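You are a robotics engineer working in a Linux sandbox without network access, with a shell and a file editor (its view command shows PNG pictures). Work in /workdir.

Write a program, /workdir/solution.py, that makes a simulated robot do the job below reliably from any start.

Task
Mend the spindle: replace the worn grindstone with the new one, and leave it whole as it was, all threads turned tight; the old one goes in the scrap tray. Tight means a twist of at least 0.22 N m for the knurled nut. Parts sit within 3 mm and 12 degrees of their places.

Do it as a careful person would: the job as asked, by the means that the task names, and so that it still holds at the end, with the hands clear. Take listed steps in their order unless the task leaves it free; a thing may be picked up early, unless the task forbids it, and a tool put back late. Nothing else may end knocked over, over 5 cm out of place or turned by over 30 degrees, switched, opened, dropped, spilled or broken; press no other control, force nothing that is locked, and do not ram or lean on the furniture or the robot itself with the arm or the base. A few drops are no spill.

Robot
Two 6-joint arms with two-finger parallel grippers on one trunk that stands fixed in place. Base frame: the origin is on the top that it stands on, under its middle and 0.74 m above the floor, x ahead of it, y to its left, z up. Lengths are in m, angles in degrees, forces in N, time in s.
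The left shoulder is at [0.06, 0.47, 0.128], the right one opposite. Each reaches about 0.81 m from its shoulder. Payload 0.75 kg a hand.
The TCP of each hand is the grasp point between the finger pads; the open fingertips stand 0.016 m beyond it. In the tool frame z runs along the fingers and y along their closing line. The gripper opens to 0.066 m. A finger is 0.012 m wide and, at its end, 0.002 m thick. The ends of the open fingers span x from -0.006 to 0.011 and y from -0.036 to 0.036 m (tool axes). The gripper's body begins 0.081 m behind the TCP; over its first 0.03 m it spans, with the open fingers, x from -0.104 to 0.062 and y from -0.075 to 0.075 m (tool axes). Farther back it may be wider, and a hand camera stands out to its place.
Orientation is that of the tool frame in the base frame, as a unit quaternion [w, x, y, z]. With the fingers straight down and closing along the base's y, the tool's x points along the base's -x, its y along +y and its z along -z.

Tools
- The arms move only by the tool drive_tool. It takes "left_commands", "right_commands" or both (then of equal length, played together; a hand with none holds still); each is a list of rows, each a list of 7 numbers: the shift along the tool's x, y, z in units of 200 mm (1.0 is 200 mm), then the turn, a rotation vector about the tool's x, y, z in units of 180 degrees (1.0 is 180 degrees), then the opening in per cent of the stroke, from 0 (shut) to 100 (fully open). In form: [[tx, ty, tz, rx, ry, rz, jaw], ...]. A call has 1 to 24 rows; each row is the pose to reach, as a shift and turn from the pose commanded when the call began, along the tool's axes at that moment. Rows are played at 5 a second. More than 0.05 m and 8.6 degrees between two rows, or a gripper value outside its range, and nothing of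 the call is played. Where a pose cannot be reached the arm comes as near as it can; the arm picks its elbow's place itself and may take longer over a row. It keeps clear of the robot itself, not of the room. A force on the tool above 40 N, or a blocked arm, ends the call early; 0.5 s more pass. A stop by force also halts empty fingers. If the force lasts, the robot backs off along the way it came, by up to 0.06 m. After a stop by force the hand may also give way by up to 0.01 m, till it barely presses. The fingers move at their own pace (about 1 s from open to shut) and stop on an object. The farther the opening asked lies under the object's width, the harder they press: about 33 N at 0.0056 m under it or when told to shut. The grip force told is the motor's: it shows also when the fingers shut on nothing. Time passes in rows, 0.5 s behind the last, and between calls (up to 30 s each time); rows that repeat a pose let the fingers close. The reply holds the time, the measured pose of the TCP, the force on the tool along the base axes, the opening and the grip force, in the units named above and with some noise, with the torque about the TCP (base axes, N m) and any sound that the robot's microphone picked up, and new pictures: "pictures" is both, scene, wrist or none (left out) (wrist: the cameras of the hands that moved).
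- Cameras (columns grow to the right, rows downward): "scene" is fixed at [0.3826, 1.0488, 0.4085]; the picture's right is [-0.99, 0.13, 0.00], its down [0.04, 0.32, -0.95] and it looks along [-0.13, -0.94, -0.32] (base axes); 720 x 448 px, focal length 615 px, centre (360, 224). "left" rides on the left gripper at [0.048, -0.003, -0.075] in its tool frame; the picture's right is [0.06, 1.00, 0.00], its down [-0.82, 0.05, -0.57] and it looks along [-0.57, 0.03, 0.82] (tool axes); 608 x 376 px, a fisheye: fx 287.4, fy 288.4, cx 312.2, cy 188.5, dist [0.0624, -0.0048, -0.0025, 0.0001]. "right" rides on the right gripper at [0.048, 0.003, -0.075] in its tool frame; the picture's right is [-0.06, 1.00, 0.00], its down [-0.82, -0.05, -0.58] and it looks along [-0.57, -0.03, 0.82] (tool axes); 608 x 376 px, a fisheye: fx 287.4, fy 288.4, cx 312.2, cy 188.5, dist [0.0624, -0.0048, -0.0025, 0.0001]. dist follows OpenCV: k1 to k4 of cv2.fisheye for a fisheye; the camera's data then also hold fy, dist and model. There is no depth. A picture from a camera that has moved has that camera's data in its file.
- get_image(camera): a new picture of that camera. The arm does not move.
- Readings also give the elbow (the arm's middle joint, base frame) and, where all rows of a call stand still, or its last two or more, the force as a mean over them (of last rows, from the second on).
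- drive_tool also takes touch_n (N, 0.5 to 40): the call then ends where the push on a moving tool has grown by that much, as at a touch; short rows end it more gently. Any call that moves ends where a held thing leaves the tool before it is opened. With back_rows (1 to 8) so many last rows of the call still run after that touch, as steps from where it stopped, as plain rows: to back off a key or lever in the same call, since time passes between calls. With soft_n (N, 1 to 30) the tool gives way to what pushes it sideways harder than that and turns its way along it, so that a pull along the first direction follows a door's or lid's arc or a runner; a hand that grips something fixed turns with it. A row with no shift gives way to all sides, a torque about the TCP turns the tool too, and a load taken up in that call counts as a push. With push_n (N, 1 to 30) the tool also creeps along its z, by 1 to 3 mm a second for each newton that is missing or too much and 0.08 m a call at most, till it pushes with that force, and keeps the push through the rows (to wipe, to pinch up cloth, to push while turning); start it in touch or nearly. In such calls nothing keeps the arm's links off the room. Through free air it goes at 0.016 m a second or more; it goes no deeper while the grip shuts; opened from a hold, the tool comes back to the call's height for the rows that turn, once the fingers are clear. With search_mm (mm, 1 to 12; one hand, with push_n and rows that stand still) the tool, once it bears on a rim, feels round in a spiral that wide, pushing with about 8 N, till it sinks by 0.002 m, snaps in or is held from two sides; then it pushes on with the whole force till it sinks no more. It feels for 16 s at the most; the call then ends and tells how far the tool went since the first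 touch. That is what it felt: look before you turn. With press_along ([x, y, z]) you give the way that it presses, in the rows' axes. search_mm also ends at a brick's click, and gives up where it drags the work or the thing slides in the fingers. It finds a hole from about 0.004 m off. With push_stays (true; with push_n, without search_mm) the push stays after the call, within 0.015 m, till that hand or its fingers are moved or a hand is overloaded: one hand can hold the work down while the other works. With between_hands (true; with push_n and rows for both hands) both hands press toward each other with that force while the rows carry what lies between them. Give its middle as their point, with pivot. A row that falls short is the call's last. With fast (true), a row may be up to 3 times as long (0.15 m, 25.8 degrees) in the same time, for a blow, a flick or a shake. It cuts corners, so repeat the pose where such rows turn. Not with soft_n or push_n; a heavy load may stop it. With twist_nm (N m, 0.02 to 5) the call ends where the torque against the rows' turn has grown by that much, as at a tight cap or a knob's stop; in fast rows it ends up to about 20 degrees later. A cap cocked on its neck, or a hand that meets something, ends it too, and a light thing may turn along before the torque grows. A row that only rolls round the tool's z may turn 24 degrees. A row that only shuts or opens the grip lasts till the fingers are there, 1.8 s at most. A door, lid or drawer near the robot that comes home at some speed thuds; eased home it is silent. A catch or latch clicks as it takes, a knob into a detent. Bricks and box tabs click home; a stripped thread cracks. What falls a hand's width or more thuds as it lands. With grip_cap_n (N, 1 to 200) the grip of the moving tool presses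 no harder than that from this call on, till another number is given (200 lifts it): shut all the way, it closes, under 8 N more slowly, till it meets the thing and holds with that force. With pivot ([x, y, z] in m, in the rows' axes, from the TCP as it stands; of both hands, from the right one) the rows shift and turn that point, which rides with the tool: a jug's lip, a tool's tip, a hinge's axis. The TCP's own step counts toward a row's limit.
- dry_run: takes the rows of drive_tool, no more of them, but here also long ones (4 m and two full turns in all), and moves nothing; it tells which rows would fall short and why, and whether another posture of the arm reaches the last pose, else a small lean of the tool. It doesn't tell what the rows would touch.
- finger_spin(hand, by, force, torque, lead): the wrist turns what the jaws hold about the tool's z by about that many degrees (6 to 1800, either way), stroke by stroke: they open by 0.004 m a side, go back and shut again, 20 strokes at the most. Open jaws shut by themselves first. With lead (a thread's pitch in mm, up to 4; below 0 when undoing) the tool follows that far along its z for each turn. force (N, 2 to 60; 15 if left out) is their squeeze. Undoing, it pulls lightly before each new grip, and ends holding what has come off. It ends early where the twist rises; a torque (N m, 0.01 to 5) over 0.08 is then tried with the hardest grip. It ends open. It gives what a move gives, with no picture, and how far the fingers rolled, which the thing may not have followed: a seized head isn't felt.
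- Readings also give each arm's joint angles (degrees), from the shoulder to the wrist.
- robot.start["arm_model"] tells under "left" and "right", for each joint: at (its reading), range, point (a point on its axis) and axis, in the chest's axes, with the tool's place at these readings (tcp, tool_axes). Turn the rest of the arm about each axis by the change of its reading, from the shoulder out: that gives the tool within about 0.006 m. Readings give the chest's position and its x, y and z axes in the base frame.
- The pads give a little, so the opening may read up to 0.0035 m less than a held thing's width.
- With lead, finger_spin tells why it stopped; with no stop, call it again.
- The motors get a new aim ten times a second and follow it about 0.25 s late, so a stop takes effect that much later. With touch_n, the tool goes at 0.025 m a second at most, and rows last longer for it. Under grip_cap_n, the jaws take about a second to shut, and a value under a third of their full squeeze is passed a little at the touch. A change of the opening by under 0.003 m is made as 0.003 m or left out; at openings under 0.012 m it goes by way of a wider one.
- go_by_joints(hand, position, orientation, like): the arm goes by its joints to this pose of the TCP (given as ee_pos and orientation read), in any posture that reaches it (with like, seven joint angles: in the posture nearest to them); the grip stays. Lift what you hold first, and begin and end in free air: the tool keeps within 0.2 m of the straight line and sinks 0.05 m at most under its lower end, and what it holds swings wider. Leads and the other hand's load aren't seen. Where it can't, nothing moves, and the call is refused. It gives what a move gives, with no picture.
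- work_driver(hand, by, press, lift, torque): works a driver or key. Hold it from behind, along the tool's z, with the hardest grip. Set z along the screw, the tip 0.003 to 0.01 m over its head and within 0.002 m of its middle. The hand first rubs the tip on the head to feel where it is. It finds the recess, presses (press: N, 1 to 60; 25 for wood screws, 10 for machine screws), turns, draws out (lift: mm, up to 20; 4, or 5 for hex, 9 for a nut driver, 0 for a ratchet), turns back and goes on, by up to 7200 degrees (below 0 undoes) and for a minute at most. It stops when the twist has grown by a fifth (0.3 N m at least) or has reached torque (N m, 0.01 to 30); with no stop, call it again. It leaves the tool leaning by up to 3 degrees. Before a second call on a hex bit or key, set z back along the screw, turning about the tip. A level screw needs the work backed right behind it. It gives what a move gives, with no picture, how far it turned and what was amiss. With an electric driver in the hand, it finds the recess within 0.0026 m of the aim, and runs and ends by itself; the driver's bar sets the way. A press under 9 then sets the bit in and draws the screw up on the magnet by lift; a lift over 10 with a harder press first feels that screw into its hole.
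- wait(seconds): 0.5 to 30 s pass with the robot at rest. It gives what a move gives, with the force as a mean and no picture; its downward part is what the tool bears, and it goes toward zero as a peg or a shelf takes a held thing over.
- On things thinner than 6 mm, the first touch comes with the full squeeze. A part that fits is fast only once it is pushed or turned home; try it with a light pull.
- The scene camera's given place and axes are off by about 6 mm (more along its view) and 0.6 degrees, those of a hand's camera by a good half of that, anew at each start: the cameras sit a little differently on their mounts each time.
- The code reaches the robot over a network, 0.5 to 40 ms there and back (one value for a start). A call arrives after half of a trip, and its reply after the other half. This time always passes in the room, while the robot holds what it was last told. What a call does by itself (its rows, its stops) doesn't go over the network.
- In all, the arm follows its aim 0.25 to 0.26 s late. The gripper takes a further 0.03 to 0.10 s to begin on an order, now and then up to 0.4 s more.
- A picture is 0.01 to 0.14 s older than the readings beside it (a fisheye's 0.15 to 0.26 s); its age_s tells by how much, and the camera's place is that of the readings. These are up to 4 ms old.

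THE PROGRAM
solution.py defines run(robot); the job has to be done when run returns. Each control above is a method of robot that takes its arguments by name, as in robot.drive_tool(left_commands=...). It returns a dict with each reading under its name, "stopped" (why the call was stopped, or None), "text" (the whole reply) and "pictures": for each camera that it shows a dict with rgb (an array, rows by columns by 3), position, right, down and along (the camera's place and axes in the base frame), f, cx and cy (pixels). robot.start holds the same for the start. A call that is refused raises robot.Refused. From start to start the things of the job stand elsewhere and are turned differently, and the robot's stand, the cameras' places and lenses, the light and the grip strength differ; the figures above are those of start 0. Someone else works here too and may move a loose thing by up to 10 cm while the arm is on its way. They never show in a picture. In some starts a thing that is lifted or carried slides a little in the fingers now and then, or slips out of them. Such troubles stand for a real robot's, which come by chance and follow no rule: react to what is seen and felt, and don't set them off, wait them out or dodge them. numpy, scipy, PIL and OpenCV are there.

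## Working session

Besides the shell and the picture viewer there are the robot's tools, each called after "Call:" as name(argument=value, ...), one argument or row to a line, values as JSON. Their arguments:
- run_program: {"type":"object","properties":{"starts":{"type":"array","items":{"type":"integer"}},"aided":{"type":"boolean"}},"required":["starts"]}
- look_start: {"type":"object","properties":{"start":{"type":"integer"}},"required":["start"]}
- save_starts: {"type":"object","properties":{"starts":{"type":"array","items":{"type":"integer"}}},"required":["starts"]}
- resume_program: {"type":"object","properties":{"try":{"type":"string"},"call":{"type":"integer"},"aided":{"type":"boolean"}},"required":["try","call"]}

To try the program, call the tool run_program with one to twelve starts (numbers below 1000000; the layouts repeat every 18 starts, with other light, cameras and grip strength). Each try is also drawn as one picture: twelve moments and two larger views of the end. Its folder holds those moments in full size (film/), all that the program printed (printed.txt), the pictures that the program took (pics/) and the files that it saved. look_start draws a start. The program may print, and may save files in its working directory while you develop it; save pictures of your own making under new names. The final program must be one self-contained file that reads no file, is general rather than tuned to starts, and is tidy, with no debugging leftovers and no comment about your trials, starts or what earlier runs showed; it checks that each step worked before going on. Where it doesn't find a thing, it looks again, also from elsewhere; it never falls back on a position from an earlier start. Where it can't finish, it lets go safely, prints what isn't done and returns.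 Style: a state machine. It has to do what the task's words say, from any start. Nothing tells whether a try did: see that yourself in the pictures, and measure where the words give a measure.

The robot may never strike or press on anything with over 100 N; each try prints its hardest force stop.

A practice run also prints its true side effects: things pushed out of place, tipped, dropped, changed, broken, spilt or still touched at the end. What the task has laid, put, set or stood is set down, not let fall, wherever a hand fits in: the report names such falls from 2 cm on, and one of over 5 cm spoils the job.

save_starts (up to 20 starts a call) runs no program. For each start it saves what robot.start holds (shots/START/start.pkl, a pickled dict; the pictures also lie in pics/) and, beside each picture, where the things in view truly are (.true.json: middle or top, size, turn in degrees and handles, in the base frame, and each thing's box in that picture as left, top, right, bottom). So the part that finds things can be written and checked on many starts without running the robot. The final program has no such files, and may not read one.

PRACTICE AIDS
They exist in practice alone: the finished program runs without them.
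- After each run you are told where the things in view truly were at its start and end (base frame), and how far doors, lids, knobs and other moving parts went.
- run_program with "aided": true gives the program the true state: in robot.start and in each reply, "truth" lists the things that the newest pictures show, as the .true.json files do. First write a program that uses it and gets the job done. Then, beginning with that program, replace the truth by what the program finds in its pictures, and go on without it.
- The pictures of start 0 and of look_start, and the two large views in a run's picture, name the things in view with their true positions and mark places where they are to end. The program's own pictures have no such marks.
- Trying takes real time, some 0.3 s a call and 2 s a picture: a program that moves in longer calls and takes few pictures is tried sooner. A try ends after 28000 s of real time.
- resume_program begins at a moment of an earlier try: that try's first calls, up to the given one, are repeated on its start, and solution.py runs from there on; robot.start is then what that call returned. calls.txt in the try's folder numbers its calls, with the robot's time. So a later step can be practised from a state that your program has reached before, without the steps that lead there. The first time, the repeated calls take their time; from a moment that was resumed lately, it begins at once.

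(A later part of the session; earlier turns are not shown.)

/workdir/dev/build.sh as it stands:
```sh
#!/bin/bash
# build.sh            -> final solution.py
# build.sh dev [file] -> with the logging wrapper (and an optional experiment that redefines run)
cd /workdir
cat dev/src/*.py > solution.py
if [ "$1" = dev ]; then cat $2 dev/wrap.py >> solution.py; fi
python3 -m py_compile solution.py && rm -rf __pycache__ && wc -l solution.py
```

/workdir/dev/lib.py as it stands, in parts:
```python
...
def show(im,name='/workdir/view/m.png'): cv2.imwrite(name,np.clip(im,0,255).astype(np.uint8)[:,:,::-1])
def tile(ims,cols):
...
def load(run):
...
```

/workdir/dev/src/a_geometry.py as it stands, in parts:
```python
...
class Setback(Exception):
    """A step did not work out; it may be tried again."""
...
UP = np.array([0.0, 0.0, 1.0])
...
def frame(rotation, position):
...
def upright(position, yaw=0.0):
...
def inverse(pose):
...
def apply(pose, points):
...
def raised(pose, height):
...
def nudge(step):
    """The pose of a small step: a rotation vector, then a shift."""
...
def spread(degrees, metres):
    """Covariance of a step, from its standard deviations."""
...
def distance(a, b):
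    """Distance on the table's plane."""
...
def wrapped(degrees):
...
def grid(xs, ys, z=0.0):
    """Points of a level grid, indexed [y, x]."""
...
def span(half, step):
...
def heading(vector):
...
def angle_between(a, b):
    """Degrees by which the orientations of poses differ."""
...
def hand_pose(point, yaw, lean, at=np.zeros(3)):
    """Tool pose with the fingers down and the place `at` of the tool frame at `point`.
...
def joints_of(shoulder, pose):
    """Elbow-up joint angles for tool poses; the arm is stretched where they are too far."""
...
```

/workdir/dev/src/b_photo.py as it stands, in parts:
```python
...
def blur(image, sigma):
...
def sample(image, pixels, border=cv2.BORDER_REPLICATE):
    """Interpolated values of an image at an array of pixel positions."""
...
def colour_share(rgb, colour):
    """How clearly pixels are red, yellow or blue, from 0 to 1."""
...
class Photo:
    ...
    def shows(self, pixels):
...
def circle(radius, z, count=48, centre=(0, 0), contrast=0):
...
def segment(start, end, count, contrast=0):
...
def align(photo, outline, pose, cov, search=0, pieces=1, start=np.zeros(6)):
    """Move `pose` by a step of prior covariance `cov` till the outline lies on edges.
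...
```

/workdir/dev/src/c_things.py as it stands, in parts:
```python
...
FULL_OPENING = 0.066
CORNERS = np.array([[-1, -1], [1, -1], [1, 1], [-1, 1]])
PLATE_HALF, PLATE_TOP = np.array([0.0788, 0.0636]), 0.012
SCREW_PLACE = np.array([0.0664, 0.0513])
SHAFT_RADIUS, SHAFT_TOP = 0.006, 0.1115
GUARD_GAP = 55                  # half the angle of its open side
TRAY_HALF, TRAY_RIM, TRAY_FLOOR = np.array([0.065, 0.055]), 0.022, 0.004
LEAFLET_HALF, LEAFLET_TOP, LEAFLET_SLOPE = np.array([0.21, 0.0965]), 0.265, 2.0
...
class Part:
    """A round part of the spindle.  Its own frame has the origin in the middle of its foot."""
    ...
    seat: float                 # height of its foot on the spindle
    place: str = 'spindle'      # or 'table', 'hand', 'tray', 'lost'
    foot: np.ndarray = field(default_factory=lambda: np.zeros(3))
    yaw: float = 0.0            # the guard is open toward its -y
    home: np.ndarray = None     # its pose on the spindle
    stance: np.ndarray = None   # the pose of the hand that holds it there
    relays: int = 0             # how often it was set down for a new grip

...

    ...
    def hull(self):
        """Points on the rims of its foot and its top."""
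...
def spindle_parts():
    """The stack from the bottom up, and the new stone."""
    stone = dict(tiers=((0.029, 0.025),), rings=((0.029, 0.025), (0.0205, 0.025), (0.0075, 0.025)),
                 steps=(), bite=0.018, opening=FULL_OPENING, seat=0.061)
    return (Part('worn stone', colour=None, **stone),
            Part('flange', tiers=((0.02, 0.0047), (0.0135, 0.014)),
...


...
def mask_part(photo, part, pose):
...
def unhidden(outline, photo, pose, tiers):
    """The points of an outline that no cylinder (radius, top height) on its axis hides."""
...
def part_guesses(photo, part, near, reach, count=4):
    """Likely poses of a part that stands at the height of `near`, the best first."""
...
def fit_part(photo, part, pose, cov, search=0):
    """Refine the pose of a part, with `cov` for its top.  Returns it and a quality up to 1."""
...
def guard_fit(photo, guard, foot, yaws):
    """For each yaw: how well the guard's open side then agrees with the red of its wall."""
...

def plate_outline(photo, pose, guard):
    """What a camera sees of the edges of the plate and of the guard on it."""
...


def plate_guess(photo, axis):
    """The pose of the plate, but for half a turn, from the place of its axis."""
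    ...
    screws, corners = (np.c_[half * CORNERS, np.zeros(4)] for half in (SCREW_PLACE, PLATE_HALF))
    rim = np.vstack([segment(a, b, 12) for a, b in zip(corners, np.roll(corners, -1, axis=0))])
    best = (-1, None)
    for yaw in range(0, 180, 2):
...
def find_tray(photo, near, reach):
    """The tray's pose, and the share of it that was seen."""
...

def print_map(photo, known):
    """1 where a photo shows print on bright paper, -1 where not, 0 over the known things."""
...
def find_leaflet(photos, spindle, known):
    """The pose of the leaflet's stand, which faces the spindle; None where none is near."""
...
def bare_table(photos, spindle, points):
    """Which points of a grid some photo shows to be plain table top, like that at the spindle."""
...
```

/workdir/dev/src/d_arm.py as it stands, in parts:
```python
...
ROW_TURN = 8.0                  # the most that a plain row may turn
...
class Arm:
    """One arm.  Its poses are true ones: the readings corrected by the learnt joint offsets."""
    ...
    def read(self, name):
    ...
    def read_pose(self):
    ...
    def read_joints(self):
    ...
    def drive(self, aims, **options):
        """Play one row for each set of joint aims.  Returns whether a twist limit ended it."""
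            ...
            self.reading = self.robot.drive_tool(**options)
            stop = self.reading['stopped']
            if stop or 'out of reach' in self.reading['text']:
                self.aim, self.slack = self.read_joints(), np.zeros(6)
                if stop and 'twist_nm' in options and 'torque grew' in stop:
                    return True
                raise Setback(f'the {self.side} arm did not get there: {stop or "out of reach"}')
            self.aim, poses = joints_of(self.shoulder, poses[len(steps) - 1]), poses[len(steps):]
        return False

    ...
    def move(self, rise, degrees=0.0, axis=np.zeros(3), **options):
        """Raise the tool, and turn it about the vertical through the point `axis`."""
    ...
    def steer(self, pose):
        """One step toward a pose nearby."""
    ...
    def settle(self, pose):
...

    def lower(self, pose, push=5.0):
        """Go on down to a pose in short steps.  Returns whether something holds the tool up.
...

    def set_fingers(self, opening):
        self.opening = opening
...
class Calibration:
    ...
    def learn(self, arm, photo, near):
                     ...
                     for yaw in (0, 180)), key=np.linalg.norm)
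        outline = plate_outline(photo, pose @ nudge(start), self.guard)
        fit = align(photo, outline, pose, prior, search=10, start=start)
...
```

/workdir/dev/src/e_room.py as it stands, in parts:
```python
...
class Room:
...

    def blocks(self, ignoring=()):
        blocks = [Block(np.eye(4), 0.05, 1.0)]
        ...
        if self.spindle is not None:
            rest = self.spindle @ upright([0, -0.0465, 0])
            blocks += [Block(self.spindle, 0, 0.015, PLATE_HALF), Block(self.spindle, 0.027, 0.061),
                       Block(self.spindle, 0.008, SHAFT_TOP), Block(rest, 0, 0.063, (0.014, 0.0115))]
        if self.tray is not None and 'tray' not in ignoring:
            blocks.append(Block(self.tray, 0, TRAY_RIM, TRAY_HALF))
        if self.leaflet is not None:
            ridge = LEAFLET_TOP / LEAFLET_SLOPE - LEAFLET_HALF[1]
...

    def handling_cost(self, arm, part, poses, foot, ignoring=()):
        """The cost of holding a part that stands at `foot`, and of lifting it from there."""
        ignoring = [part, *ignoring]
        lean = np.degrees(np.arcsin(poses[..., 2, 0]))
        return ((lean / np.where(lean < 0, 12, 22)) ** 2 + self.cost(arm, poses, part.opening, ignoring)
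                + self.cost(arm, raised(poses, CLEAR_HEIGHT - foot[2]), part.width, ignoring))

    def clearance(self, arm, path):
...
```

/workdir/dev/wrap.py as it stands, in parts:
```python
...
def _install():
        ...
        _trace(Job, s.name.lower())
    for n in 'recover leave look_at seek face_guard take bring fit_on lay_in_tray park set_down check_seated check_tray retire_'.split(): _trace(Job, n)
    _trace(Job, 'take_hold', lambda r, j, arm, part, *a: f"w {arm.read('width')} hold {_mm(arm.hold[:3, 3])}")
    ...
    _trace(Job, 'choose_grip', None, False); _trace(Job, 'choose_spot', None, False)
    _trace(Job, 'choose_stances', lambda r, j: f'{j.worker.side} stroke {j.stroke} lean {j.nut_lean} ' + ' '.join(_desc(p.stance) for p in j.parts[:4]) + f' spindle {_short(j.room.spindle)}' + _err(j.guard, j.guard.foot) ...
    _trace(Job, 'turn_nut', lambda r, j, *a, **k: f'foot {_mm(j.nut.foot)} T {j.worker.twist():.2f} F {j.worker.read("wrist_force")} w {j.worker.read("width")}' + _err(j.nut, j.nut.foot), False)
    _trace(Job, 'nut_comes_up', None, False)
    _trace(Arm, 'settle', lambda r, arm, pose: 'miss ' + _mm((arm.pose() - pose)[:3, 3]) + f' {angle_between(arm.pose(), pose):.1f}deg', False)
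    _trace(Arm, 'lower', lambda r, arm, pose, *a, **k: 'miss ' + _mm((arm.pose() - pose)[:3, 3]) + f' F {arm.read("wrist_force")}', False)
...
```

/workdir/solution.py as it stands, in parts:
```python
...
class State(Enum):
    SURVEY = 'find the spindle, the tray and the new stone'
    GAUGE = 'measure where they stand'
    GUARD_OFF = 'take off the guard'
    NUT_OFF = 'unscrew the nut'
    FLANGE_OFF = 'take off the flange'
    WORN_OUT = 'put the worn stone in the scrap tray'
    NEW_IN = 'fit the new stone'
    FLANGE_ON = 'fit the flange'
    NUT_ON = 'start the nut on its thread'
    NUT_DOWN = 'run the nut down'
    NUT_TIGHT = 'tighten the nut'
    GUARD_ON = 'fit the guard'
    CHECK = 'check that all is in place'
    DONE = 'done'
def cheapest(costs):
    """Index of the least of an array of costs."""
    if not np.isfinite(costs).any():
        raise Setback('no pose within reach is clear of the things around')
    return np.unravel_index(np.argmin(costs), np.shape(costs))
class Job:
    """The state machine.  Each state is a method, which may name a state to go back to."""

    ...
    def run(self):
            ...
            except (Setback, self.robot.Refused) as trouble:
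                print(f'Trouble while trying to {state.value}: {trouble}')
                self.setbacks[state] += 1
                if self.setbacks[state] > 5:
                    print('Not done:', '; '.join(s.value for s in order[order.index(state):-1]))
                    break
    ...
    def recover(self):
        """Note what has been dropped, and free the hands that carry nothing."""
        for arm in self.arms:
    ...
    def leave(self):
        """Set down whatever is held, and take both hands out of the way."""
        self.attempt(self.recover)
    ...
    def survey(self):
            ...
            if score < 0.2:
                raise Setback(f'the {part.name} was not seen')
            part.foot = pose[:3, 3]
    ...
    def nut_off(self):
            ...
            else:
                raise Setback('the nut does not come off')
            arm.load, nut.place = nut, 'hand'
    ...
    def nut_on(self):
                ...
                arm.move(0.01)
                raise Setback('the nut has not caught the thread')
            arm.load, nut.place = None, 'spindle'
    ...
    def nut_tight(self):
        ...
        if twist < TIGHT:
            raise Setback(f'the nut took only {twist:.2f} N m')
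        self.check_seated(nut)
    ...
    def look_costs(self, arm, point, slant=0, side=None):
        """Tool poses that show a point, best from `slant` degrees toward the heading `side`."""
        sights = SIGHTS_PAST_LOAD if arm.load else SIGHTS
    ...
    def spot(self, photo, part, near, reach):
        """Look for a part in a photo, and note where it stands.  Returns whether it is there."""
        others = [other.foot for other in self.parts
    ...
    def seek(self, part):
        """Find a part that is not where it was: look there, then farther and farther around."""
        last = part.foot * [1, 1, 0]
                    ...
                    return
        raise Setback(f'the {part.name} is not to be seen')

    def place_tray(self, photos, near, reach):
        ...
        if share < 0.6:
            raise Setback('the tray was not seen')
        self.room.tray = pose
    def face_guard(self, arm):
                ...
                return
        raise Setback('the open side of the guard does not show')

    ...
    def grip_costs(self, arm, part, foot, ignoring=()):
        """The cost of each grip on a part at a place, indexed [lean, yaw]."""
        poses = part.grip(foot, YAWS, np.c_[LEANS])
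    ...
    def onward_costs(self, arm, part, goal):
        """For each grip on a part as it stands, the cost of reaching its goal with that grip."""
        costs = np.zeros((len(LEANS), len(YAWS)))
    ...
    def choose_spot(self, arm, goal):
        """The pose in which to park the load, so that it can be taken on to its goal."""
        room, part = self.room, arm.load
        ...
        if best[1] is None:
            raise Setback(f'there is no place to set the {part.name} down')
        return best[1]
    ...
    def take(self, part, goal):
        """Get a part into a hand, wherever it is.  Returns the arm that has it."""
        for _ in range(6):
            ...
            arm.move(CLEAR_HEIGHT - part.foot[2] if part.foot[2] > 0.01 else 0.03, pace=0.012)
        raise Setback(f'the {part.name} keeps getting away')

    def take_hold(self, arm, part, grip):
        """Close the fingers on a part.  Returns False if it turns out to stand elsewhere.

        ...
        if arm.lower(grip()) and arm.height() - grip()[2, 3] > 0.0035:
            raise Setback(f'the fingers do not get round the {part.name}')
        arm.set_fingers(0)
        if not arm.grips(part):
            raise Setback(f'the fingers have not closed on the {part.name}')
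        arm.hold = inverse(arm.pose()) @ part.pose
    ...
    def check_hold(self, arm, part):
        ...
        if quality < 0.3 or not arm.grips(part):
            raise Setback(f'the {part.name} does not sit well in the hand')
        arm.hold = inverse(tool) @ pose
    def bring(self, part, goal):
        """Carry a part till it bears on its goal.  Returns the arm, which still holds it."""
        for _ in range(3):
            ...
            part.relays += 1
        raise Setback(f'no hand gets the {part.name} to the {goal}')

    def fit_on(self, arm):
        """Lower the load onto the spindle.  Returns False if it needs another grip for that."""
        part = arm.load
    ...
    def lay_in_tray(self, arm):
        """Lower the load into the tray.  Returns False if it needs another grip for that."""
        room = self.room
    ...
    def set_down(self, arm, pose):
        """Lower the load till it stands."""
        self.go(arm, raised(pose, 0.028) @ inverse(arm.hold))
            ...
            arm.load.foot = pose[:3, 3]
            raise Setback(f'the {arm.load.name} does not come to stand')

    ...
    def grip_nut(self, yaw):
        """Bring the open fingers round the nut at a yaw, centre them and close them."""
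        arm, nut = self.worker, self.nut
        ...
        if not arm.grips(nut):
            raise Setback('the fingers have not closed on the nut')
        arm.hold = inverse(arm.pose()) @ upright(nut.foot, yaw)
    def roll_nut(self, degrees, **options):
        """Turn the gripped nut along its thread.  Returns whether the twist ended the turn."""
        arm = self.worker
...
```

```bash
cd /workdir; cat dev/t_axis.py; cat dev/t_plan.py; python3 - <<'E'
import pickle,glob
for f in sorted(glob.glob('/workdir/runs/*/log.pkl')):
    try: L=pickle.load(open(f,'rb'))
    except Exception as e: print(f,'x'); continue
    h=[]
    for k,e in enumerate(L):
        r=e[-1]
        if isinstance(r,dict) and r.get('heard'): h.append((k,str(e[0]),r['heard']))
    print(f,len(L),sum(1 for e in L if isinstance(e[-1],dict) and e[-1].get('pictures')),h)
E
```

```text
from lib import *
import re
def arm_of(run,side='left'):
    L=load(run); d=glob.glob(f'/workdir/runs/{run}*')[0]
    st=pickle.load(open(d+'/start.pkl' if os.path.exists(d+'/start.pkl') else f"/workdir/shots/{d.split('start')[1]}/start.pkl",'rb'))
    arm=Arm(Fake(st),side); ns=[n for n in L if L[n][0]=='get_image' and L[n][2]['camera']==side][:4]; arm.fit_mount([pic(L,n) for n in ns])
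    txt=open(d+'/out.txt').read(); arm.offsets=np.radians([float(x) for x in re.search(r'offs \[(.*?)\]',txt).group(1).split()])
    m=re.search(r'spindle \((.*?)\)@(-?\d+)',txt); S=upright(np.array(eval(m.group(1)))/1e3,float(m.group(2)))
    def P(n):
        k=n
        while side+'_width' not in L[k][3]: k-=1
        arm.reading=L[k][3]; return arm.photo_of(pic(L,n))
    return L,arm,P,S
def base_outline(photo,pose,tiers):
    corners = np.c_[PLATE_HALF * CORNERS, np.full(4, PLATE_TOP)]
    eye = apply(inverse(pose), photo.pose[None, :3, 3])[0]
    edges = [circle(0.0045, 0.0135, 12, screw, contrast=1) for screw in SCREW_PLACE * CORNERS]
    for a, b in zip(corners, np.roll(corners, -1, axis=0)):
        if np.cross(b - a, eye - a)[2] > -0.0005: edges.append(segment(a + (b - a) / 20, b - (b - a) / 20, 24))
    rest=np.c_[CORNERS*[.0132,.0115]+[0,-.0465],np.full(4,.063)]
    for a, b in zip(rest, np.roll(rest, -1, axis=0)): edges.append(segment(a + (b - a) / 10, b - (b - a) / 10, 8))
    return unhidden(np.vstack(edges),photo,pose,tiers)
if __name__=='__main__':
  ims=[]
  for run,items in (('021',[(79,2),(83,2),(90,2),(93,2),(247,1),(251,1),(257,1),(288,0),(25,3),(55,3)]),('022',[(60,2),(64,2),(71,2),(74,2),(25,3),(35,3)])):
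    L,arm,P,S=arm_of(run); parts=spindle_parts()
    for n,k in items:
        ph=P(n); p=parts[k]
        pose,q=fit_part(ph,p,upright(S[:3,3]+p.seat*UP),spread(.1,.002),12)
        tiers=[(r,x.seat+z) for x in parts[:k+1] for r,z in x.tiers]
        o=base_outline(ph,S,tiers); o[:,2]-=SHAFT_TOP; top=raised(S,SHAFT_TOP)
        out=f'{run} {n} {p.name:10s} {(pose[:3,3]-p.seat*UP)*1e3}'
        for deg in (.05,.3,1):
            f=align(ph,o,top,spread([deg,deg,1],.003),12); out+=f' | {np.round((f.pose[:3,3]-SHAFT_TOP*UP-pose[:3,3]+p.seat*UP)*1e3,1)} tilt {np.round(np.degrees(f.step[:2]),1)}'
        print(out,round(f.quality(),2),f.shown.sum())
        ims.append(cv2.resize(overlay(ph,o,f.pose,f.match,s=2),(480,400)))
  show(tile(ims,4))
"""offline planning check with true layouts"""
from lib import *
from t_cal import Fake
import time
def layout(s):
    T={}
    for f in glob.glob(f'/workdir/shots/{s}/pics/*.true.json'):
        for t in json.load(open(f))['things']:
            if 'centre' in t: T[t['name']]=t
    D=pickle.load(open('/tmp/surv.pkl','rb'))
    if s in D: T={**D[s][2],**T}
    return T
def setup(s):
    T=layout(s); j=Job(Fake(s)); r=j.room; P=lambda n: upright(np.r_[T[n]['centre'][:2],0],T[n]['yaw'])
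    r.spindle=P('wheel guard'); r.tray=P('scrap tray'); r.leaflet=P('leaflet') if 'leaflet' in T else upright([.43,.02,0],-135); r.ground=0
    for p in j.parts[:4]: p.foot=r.spindle[:3,3]+p.seat*UP
    j.guard.yaw=T['wheel guard']['yaw']; j.new.foot=P('new grindstone')[:3,3]; j.new.place='table'
    pts=grid(np.arange(0,.6,.02),span(.5,.02)).reshape(-1,3); loc=apply(inverse(r.spindle),pts)
    r.spots=pts[(loc[:,1]>-.3)&(loc[:,1]<.45)]
    j.worker=min(j.arms,key=lambda a:distance(a.shoulder,j.guard.foot)); return j
def desc(p): return f"{heading(-p[:3,0]):.0f}/{np.degrees(np.arcsin(p[2,0])):.0f}"
def take(j,p,goal):
    if p.place=='spindle':
        arm=j.worker; g=p.stance
        if p is not j.guard: p.yaw=heading(-g[:3,0])
        p.home=p.pose
    else:
        arm,yaw,lean=j.choose_grip(p,goal); g=p.grip(p.foot,yaw,lean)
        if p is not j.guard: p.yaw=yaw
    arm.hold=inverse(g)@p.pose; arm.load=p; p.place='hand'; return arm,f'{arm.side[0]}{desc(g)}'
def park(j,arm,goal):
    P=j.choose_spot(arm,goal); p=arm.load; p.foot=P[:3,3]; p.yaw=heading(P[:3,0]); p.place='table'; arm.load=None
    return f'>({P[0,3]:.2f},{P[1,3]:.2f})'
if __name__=='__main__':
  for s in map(int,sys.argv[1:]) if sys.argv[1:] else range(18):
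    j=setup(s); t0=time.time(); j.choose_stances(); j.nut.stance=j.nut.grip(j.nut.foot,j.stroke[1],j.nut_lean)
    o=f'{s:2d} stroke {j.stroke[0]}..{j.stroke[1]}/{j.nut_lean}'
    try:
        for p in (j.guard,j.nut,j.flange):
            a,d=take(j,p,'table'); o+=f' {p.name[0].upper()}:{d}'+park(j,a,'spindle')
        for p,goal in ((j.worn,'tray'),(j.new,'spindle'),(j.flange,'spindle'),(j.nut,'spindle'),(j.guard,'spindle')):
            if p is j.new: p.home,p.stance=j.worn.home,j.worn.stance
            o+=f' {p.name[:3]}:'
            for k in range(3):
                a,d=take(j,p,goal); o+=d
                if goal=='tray':
                    foot=j.room.tray[:3,3]+.004*UP; c=j.room.handling_cost(a,p,upright(foot,YAWS)@inverse(a.hold),foot,['tray']).min()
                else:
                    homes=p.home[None] if p is j.guard else upright(p.home[:3,3],YAWS); foot=p.home[:3,3]
                    c=j.fitting_costs(p,homes@inverse(a.hold)).min() if a is j.worker else np.inf
                if c<=2*RELAY: o+=f'[{c:.1f}]'; p.place=goal; p.foot=foot; a.load=None; break
                o+=park(j,a,goal); p.relays+=1
    except Setback as e: o+=' !!'+str(e)
    print(o,f'{time.time()-t0:.1f}s')
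/workdir/runs/002_start0/log.pkl 17 7 []
/workdir/runs/003_start0/log.pkl 38 19 [(12, 'lift', 'pop')]
/workdir/runs/004_start0/log.pkl 22 9 []
/workdir/runs/005_start0/log.pkl 14 7 []
/workdir/runs/006_start0/log.pkl 85 36 [(39, 'open', 'thud')]
/workdir/runs/009_start0/log.pkl 26 7 []
/workdir/runs/009_start17/log.pkl 26 7 []
/workdir/runs/009_start3/log.pkl 26 7 []
/workdir/runs/010_start1/log.pkl 16 7 []
/workdir/runs/010_start11/log.pkl 13 7 []
/workdir/runs/010_start13/log.pkl 13 7 []
/workdir/runs/010_start15/log.pkl 13 7 []
/workdir/runs/010_start16/log.pkl 13 7 []
/workdir/runs/010_start2/log.pkl 13 7 []
/workdir/runs/010_start4/log.pkl 13 7 []
/workdir/runs/010_start5/log.pkl 13 7 []
/workdir/runs/010_start6/log.pkl 13 7 []
/workdir/runs/010_start7/log.pkl 13 7 []
/workdir/runs/010_start8/log.pkl 13 7 []
/workdir/runs/010_start9/log.pkl 13 7 []
/workdir/runs/011_start0/log.pkl 114 47 []
/workdir/runs/012_start0/log.pkl 70 28 [(14, 'down', 'thud')]
/workdir/runs/013_start0/log.pkl 47 19 []
/workdir/runs/014_start0/log.pkl 31 13 []
/workdir/runs/017_start0/log.pkl 33 16 []
/workdir/runs/020_start0/log.pkl 71 0 []
/workdir/runs/021_start0/log.pkl 305 47 [(55, '56', 'pop')]
/workdir/runs/022_start1/log.pkl 242 35 [(35, '36', 'pop')]
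/workdir/runs/024_start2/log.pkl 152 17 [(37, '38', 'pop')]
/workdir/runs/025_start2/log.pkl 72 10 [(14, '37', 'pop'), (36, '59', 'snap')]
```

```bash
cd /workdir; ls; for r in 012 013 014 017; do ls runs/${r}_start0/pics | grep png | tr '\n' ' ' | cut -c1-600; echo; done
```

```text
dev
pics
runs
shots
solution.py
start0
view
236_left.png 238_left.png 240_left.png 242_left.png 243_left.png 245_left.png 247_left.png 250_left.png 253_left.png 256_left.png 260_left.png 262_left.png 264_left.png 266_left.png 268_left.png 273_left.png 275_left.png 278_left.png 280_left.png 281_left.png 283_left.png 285_left.png 288_left.png 291_left.png 294_left.png 298_left.png 300_left.png 302_left.png 

236_left.png 238_left.png 240_left.png 242_left.png 243_left.png 245_left.png 247_left.png 250_left.png 253_left.png 256_left.png 260_left.png 262_left.png 264_left.png 266_left.png 268_left.png 272_left.png 274_left.png 277_left.png 279_left.png 

284_left.png 286_left.png 288_left.png 290_left.png 291_left.png 293_left.png 295_left.png 298_left.png 301_left.png 304_left.png 306_left.png 308_left.png 310_left.png 

362_left.png 366_left.png 368_left.png 370_left.png 372_left.png 374_left.png 376_left.png 378_left.png 380_left.png 382_left.png 384_left.png 386_left.png 388_left.png 390_left.png 392_left.png 394_left.png 396_left.png 
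```

```bash
cd /workdir; python3 - <<'E'
import sys; sys.path.insert(0,'dev')
from lib import *
fs=[f'runs/012_start0/pics/{n}_left.png' for n in (236,245,256,262,268,280,288,298,302)]
ims=[cv2.imread(f)[:,:,::-1].copy() for f in fs]
for f,i in zip(fs,ims): cv2.putText(i,f[-12:-9],(5,20),0,.6,(255,255,0),2)
show(tile(ims,3))
E
```

```text
(no output)
```

View /workdir/view/m.png

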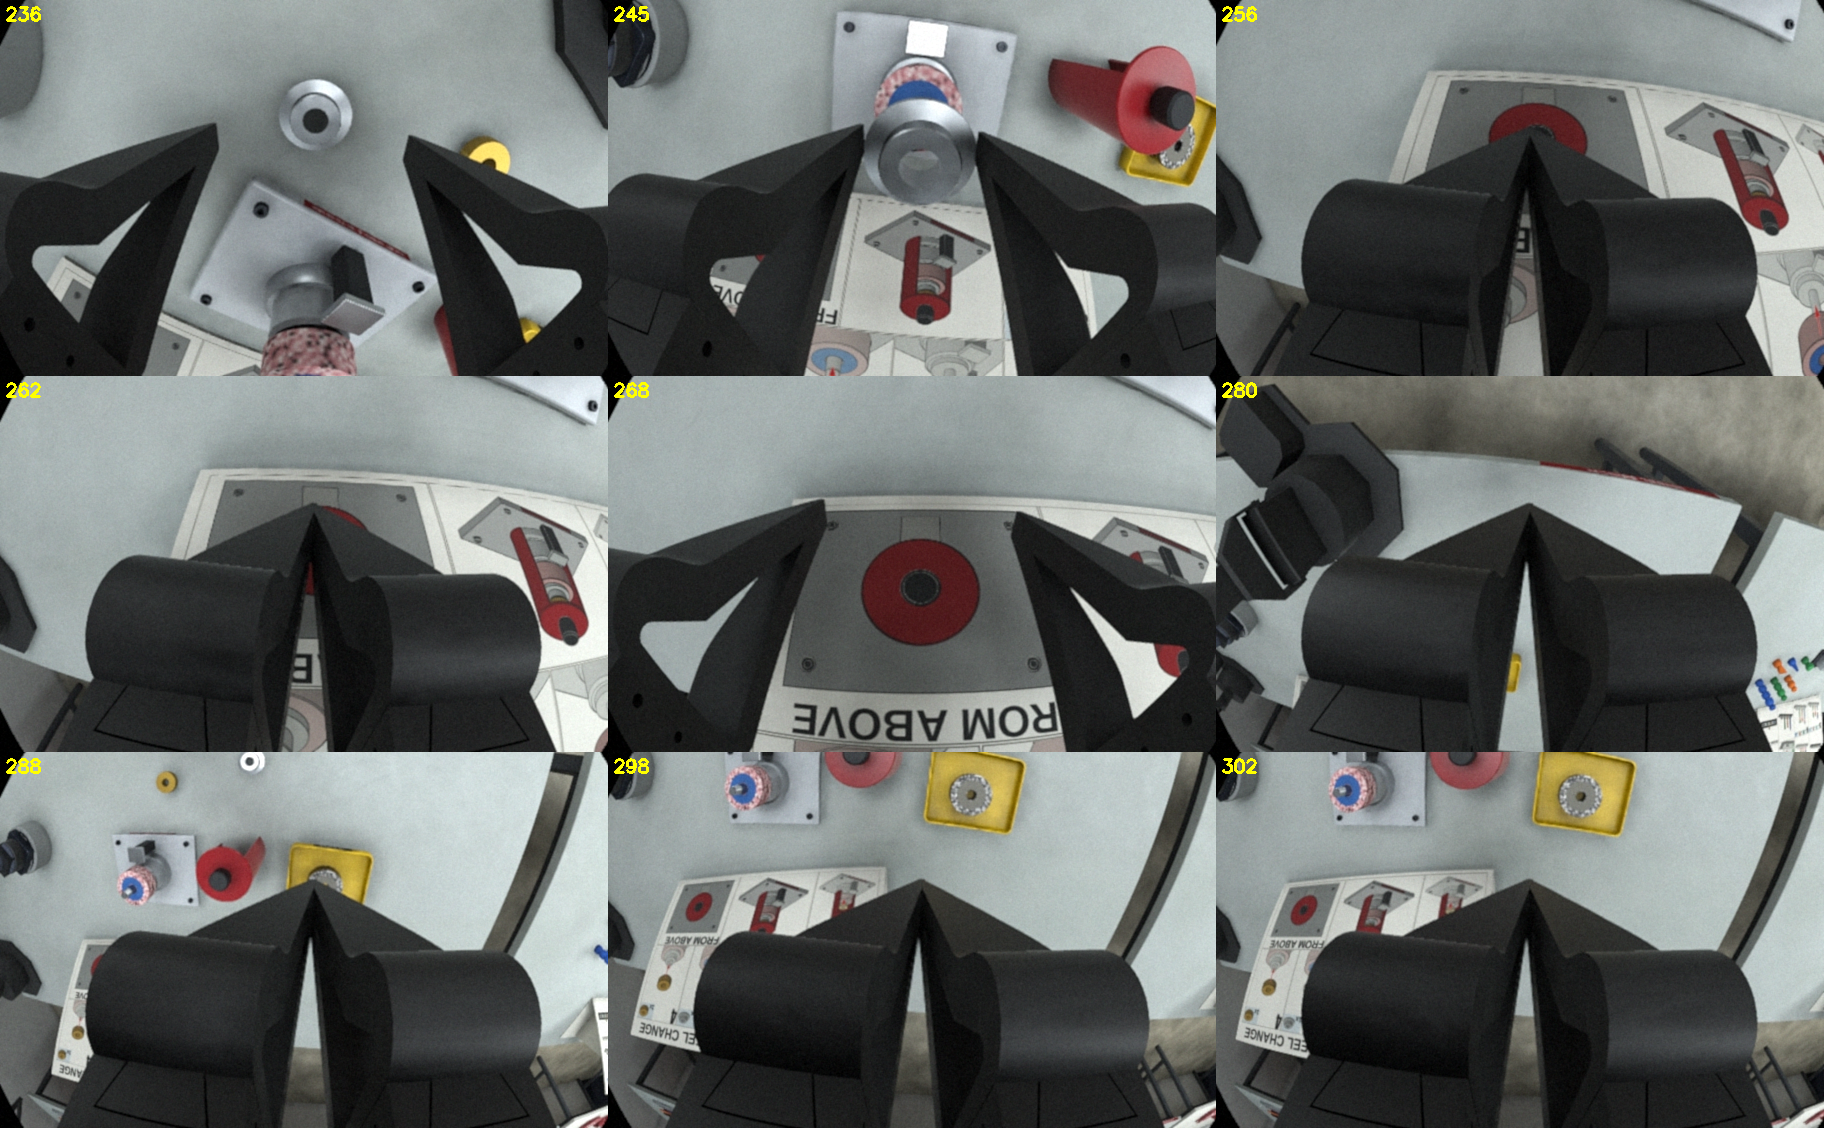

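```bash
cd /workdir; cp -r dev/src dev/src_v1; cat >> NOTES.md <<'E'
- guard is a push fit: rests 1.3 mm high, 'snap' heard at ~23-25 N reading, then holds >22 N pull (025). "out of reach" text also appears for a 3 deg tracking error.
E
python3 - <<'E'
import re
def sub(path, old, new, count=1):
    s=open(path).read(); assert old in s, (path, old[:60]); open(path,'w').write(s.replace(old,new,count))
c='dev/src/c_things.py'
sub(c,'''    home: np.ndarray = None     # its pose on the spindle
    stance: np.ndarray = None   # the pose of the hand that holds it there
''','''    home: np.ndarray = None     # guard and nut: the pose in which it was found on the spindle
    stance: np.ndarray = None   # and the pose of the hand that held it there
''')
sub(c,'''SHAFT_RADIUS, SHAFT_TOP = 0.006, 0.1115
''','''REST_MIDDLE, REST_HALF, REST_TOP = np.array([0, -0.0465]), np.array([0.0132, 0.0115]), 0.063
COLLAR_RADIUS, COLLAR_TOP = 0.02, 0.061     # the stone lies on it
SHAFT_RADIUS, SHAFT_TOP = 0.006, 0.1115
''')
sub(c,"opening=FULL_OPENING, seat=0.061)","opening=FULL_OPENING, seat=COLLAR_TOP)")
old=open(c).read(); a=old.index('def plate_outline'); b=old.index('def plate_guess')
new='''def sides(corners, count):
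    """The outlines of a polygon's sides, short of its corners."""
    ends = zip(corners, np.roll(corners, -1, axis=0))
    return [segment(a + (b - a) / 16, b - (b - a) / 16, count) for a, b in ends]


def spindle_outline(photo, pose, stack):
    """What a camera sees of the edges of the spindle, with a stack of parts on it."""
    eye = apply(inverse(pose), photo.pose[None, :3, 3])[0]
    edges = [circle(0.0045, 0.0135, 12, screw, contrast=1) for screw in SCREW_PLACE * CORNERS]
    edges += [side for side in sides(np.c_[PLATE_HALF * CORNERS, np.full(4, PLATE_TOP)], 24)
              if np.cross(side[0, 3:6], eye - side[0, :3])[2] > -0.0035]
    tiers = [(0.027, COLLAR_TOP - 0.008), (COLLAR_RADIUS, COLLAR_TOP), (SHAFT_RADIUS, SHAFT_TOP)]
    tiers += [(radius, part.seat + top) for part in stack for radius, top in part.tiers]
    if any(part.name == 'guard' for part in stack):
        edges.append(stack[-1].outline() + [0, 0, PLATE_TOP, 0, 0, 0, 0])
    else:
        edges += sides(np.c_[REST_HALF * CORNERS + REST_MIDDLE, np.full(4, REST_TOP)], 8)
        edges += [circle(COLLAR_RADIUS, COLLAR_TOP, 40), circle(0.005, SHAFT_TOP, 40)]
    return unhidden(np.vstack(edges), photo, pose, tiers)


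'''
open(c,'w').write(old[:a]+new+old[b:])
sub(c,"    rim = np.vstack([segment(a, b, 12) for a, b in zip(corners, np.roll(corners, -1, axis=0))])\n","    rim = np.vstack(sides(corners, 12))\n")
sub(c,'''def print_map(photo, known):''','''def shows_tray(photo, pose):
    """Whether what a photo shows of the tray's supposed place is all yellow."""
    floor = grid(*(span(half - 0.008, 0.004) for half in TRAY_HALF), TRAY_FLOOR)
    pixels = photo.pixels(apply(pose, floor))
    yellow = sample(colour_share(photo.rgb, 'yellow'), pixels)[photo.shows(pixels)]
    return len(yellow) > 20 and yellow.mean() > 0.8


def print_map(photo, known):''')

d='dev/src/d_arm.py'
sub(d,'''            stop = self.reading['stopped']
            if stop or 'out of reach' in self.reading['text']:
                self.aim, self.slack = self.read_joints(), np.zeros(6)
                if stop and 'twist_nm' in options and 'torque grew' in stop:
                    return True
                raise Setback(f'the {self.side} arm did not get there: {stop or "out of reach"}')
            self.aim, poses = joints_of(self.shoulder, poses[len(steps) - 1]), poses[len(steps):]
''','''            end, poses = poses[len(steps) - 1], poses[len(steps):]
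            stop, miss = self.reading['stopped'], np.linalg.norm((self.read_pose() - end)[:3, 3])
            if not stop and 'out of reach' in self.reading['text'] and miss > 0.025:
                stop = 'out of reach'
            if stop:
                self.aim, self.slack = self.read_joints(), np.zeros(6)
                if 'torque grew' in stop:
                    return True
                raise Setback(f'the {self.side} arm did not get there: {stop}')
            self.aim = joints_of(self.shoulder, end)
''')
s=open(d).read(); a=s.index('    def lower(self'); b=s.index('    def set_fingers')
s=s[:a]+'''    def push(self):
        """The upward force on the tool."""
        return self.read('wrist_force')[2]

    def sink(self, pose, depth):
        """One step down, staying over a pose."""
        self.steer(raised(pose, self.height() - pose[2, 3] - depth))

    def lower(self, pose, push=5.0):
        """Go on down to a pose in short steps.  Returns whether something holds the tool up.

        That shows as a rise of the force by about `push`, or by less if the step falls short."""
        forces = [1.5]
        for _ in range(60):
            height, aim = self.height(), self.aim
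            step = min(height - pose[2, 3] + 0.0005, 0.005)
            if step < 0.0017:
                break
            self.sink(pose, step)
            share = np.clip((height - self.height()) / (0.8 * step), 0, 1)
            if self.push() - max(np.median(forces), 1) > push * (0.6 + share):
                self.drive([aim + share * (self.aim - aim)])
                return True
            forces.append(self.push())
        return False

    def press(self, pose, force):
        """Press down at a pose and ease off again.  Returns whether a snap was heard."""
        aim, slack, snapped = self.aim, self.slack, False
        for _ in range(25):
            self.sink(pose, 0.0025 if self.push() < force - 10 else 0.0017)
            snapped = 'snap' in str(self.reading.get('heard'))
            if snapped or self.push() > force:
                break
        self.drive([aim])
        self.slack = slack
        return snapped

    def comes_up(self, pull):
        """Pull lightly at what the fingers grip, and ease off again if it stays."""
        aim, slack, height = self.aim, self.slack, self.height()
        for _ in range(5):
            self.move(0.003)
            if self.height() - height > 0.0035:
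                return True
            if -self.push() > pull:
                break
        self.drive([aim])
        self.slack = slack
        return False

'''+s[b:]
s=s.replace("outline = plate_outline(photo, pose @ nudge(start), self.guard)","outline = spindle_outline(photo, pose @ nudge(start), [self.guard])")
open(d,'w').write(s)

e='dev/src/e_room.py'
sub(e,'''            rest = self.spindle @ upright([0, -0.0465, 0])
            blocks += [Block(self.spindle, 0, 0.015, PLATE_HALF), Block(self.spindle, 0.027, 0.061),
                       Block(self.spindle, 0.008, SHAFT_TOP), Block(rest, 0, 0.063, (0.014, 0.0115))]
''','''            blocks += [Block(self.spindle, 0, 0.015, PLATE_HALF),
                       Block(self.spindle, 0.027, COLLAR_TOP),
                       Block(self.spindle, 0.008, SHAFT_TOP),
                       Block(self.spindle @ upright([*REST_MIDDLE, 0]), 0, REST_TOP, REST_HALF)]
''')
sub(e,'''    def blocks(self, ignoring=()):''','''    def stack(self):
        return [part for part in self.parts if part.place == 'spindle']

    def seat(self, part):
        return self.spindle[:3, 3] + part.seat * UP

    def blocks(self, ignoring=()):''')
sub(e,'''        ignoring = [part, *ignoring]
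        lean = np.degrees(np.arcsin(poses[..., 2, 0]))
        return ((lean / np.where(lean < 0, 12, 22)) ** 2 + self.cost(arm, poses, part.opening, ignoring)
                + self.cost(arm, raised(poses, CLEAR_HEIGHT - foot[2]), part.width, ignoring))
''','''        ignoring = [part]
        if distance(foot, self.spindle[:3, 3]) < 0.02:
            ignoring += self.stack()
        if distance(foot, self.tray[:3, 3]) < TRAY_HALF[1]:
            ignoring.append('tray')
        lean = np.degrees(np.arcsin(poses[..., 2, 0]))
        return ((lean / np.where(lean < 0, 12, 22)) ** 2
                + self.cost(arm, poses, part.opening, ignoring)
                + self.cost(arm, raised(poses, CLEAR_HEIGHT - foot[2]), part.width, ignoring))
''')
sub(e,"def handling_cost(self, arm, part, poses, foot, ignoring=()):","def handling_cost(self, arm, part, poses, foot):")
E
cat > dev/src/f_job.py <<'E'


# ---------------------------------------------------------------------------------------- job

PITCH = 0.00175
THREAD_LENGTH = 0.01            # how far above its seat the nut leaves the thread
TIGHT, FIRM = 0.26, 0.33        # N m as read: what is enough, and what is aimed for
SNAP_FORCE = 35.0               # the hardest press on the guard, N
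RELAY = 4.0                     # the cost of setting a part down for a new grip
SETBACKS = 6                    # so often a state may fail
SURVEY = ((0.38, 0.37, -15, 0), (0.27, 0.25, -20, 0), (0.15, 0.2, -15, 18), (0.2, 0.3, -70, 12))
SIGHTS = np.array([[-0.04, 0, 0.18], [-0.055, 0, 0.24], [-0.065, 0, 0.28]])     # in the tool frame
SIGHTS_PAST_LOAD = np.array([[-0.01, side * 0.15, z] for side in (-1, 1) for z in (0.17, 0.22)])


class State(Enum):
    SURVEY = 'find the spindle, the tray and the new stone'
    GAUGE = 'measure where they stand'
    GUARD_OFF = 'take off the guard'
    NUT_OFF = 'unscrew the nut'
    FLANGE_OFF = 'take off the flange'
    WORN_OUT = 'put the worn stone in the scrap tray'
    NEW_IN = 'fit the new stone'
    FLANGE_ON = 'fit the flange'
    NUT_ON = 'start the nut on its thread'
    NUT_DOWN = 'run the nut down'
    NUT_TIGHT = 'tighten the nut'
    GUARD_ON = 'fit the guard'
    CHECK = 'check that all is in place'
    DONE = 'done'


def cheapest(costs):
    """Index of the least of an array of costs."""
    if not np.isfinite(costs).any():
        raise Setback('no pose within reach is clear of the things around')
    return np.unravel_index(np.argmin(costs), np.shape(costs))


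class Job:
    """The state machine.  Each state is a method, which may name a state to go back to."""

    def __init__(self, robot):
        self.robot = robot
        self.arms = [Arm(robot, 'left'), Arm(robot, 'right')]
        self.parts = spindle_parts()
        self.worn, self.flange, self.nut, self.guard, self.new = self.parts
        self.room = Room(self.arms, self.parts)
        self.worker = self.arms[0]      # the arm that is nearer to the spindle
        self.gauged = []                # the arms whose joint offsets have been learnt
        self.views = []                 # (arm, photo) of the survey
        self.stroke = (0, 0)            # the yaws between which the hand turns the nut
        self.nut_lean = 0
        self.setbacks = dict.fromkeys(State, 0)
        self.state = State.SURVEY

    def run(self):
        order = list(State)
        while self.state is not State.DONE and self.setbacks[self.state] < SETBACKS:
            state = self.state
            try:
                self.state = getattr(self, state.name.lower())() or order[order.index(state) + 1]
            except (Setback, self.robot.Refused) as trouble:
                print(f'Trouble while trying to {state.value}: {trouble}')
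                self.attempt(self.recover)
            self.setbacks[state] += order.index(self.state) <= order.index(state)
        if self.state is not State.DONE:
            print('Not done:', '; '.join(s.value for s in order[order.index(self.state):-1]))
        self.leave()

    def attempt(self, action, *arguments):
        try:
            action(*arguments)
        except (Setback, self.robot.Refused) as trouble:
            print(f'Trouble: {trouble}')

    def recover(self):
        """Note what has been dropped, and free the hands that carry nothing."""
        for arm in self.arms:
            if arm.load:
                arm.set_fingers(0)
                if not arm.grips(arm.load):
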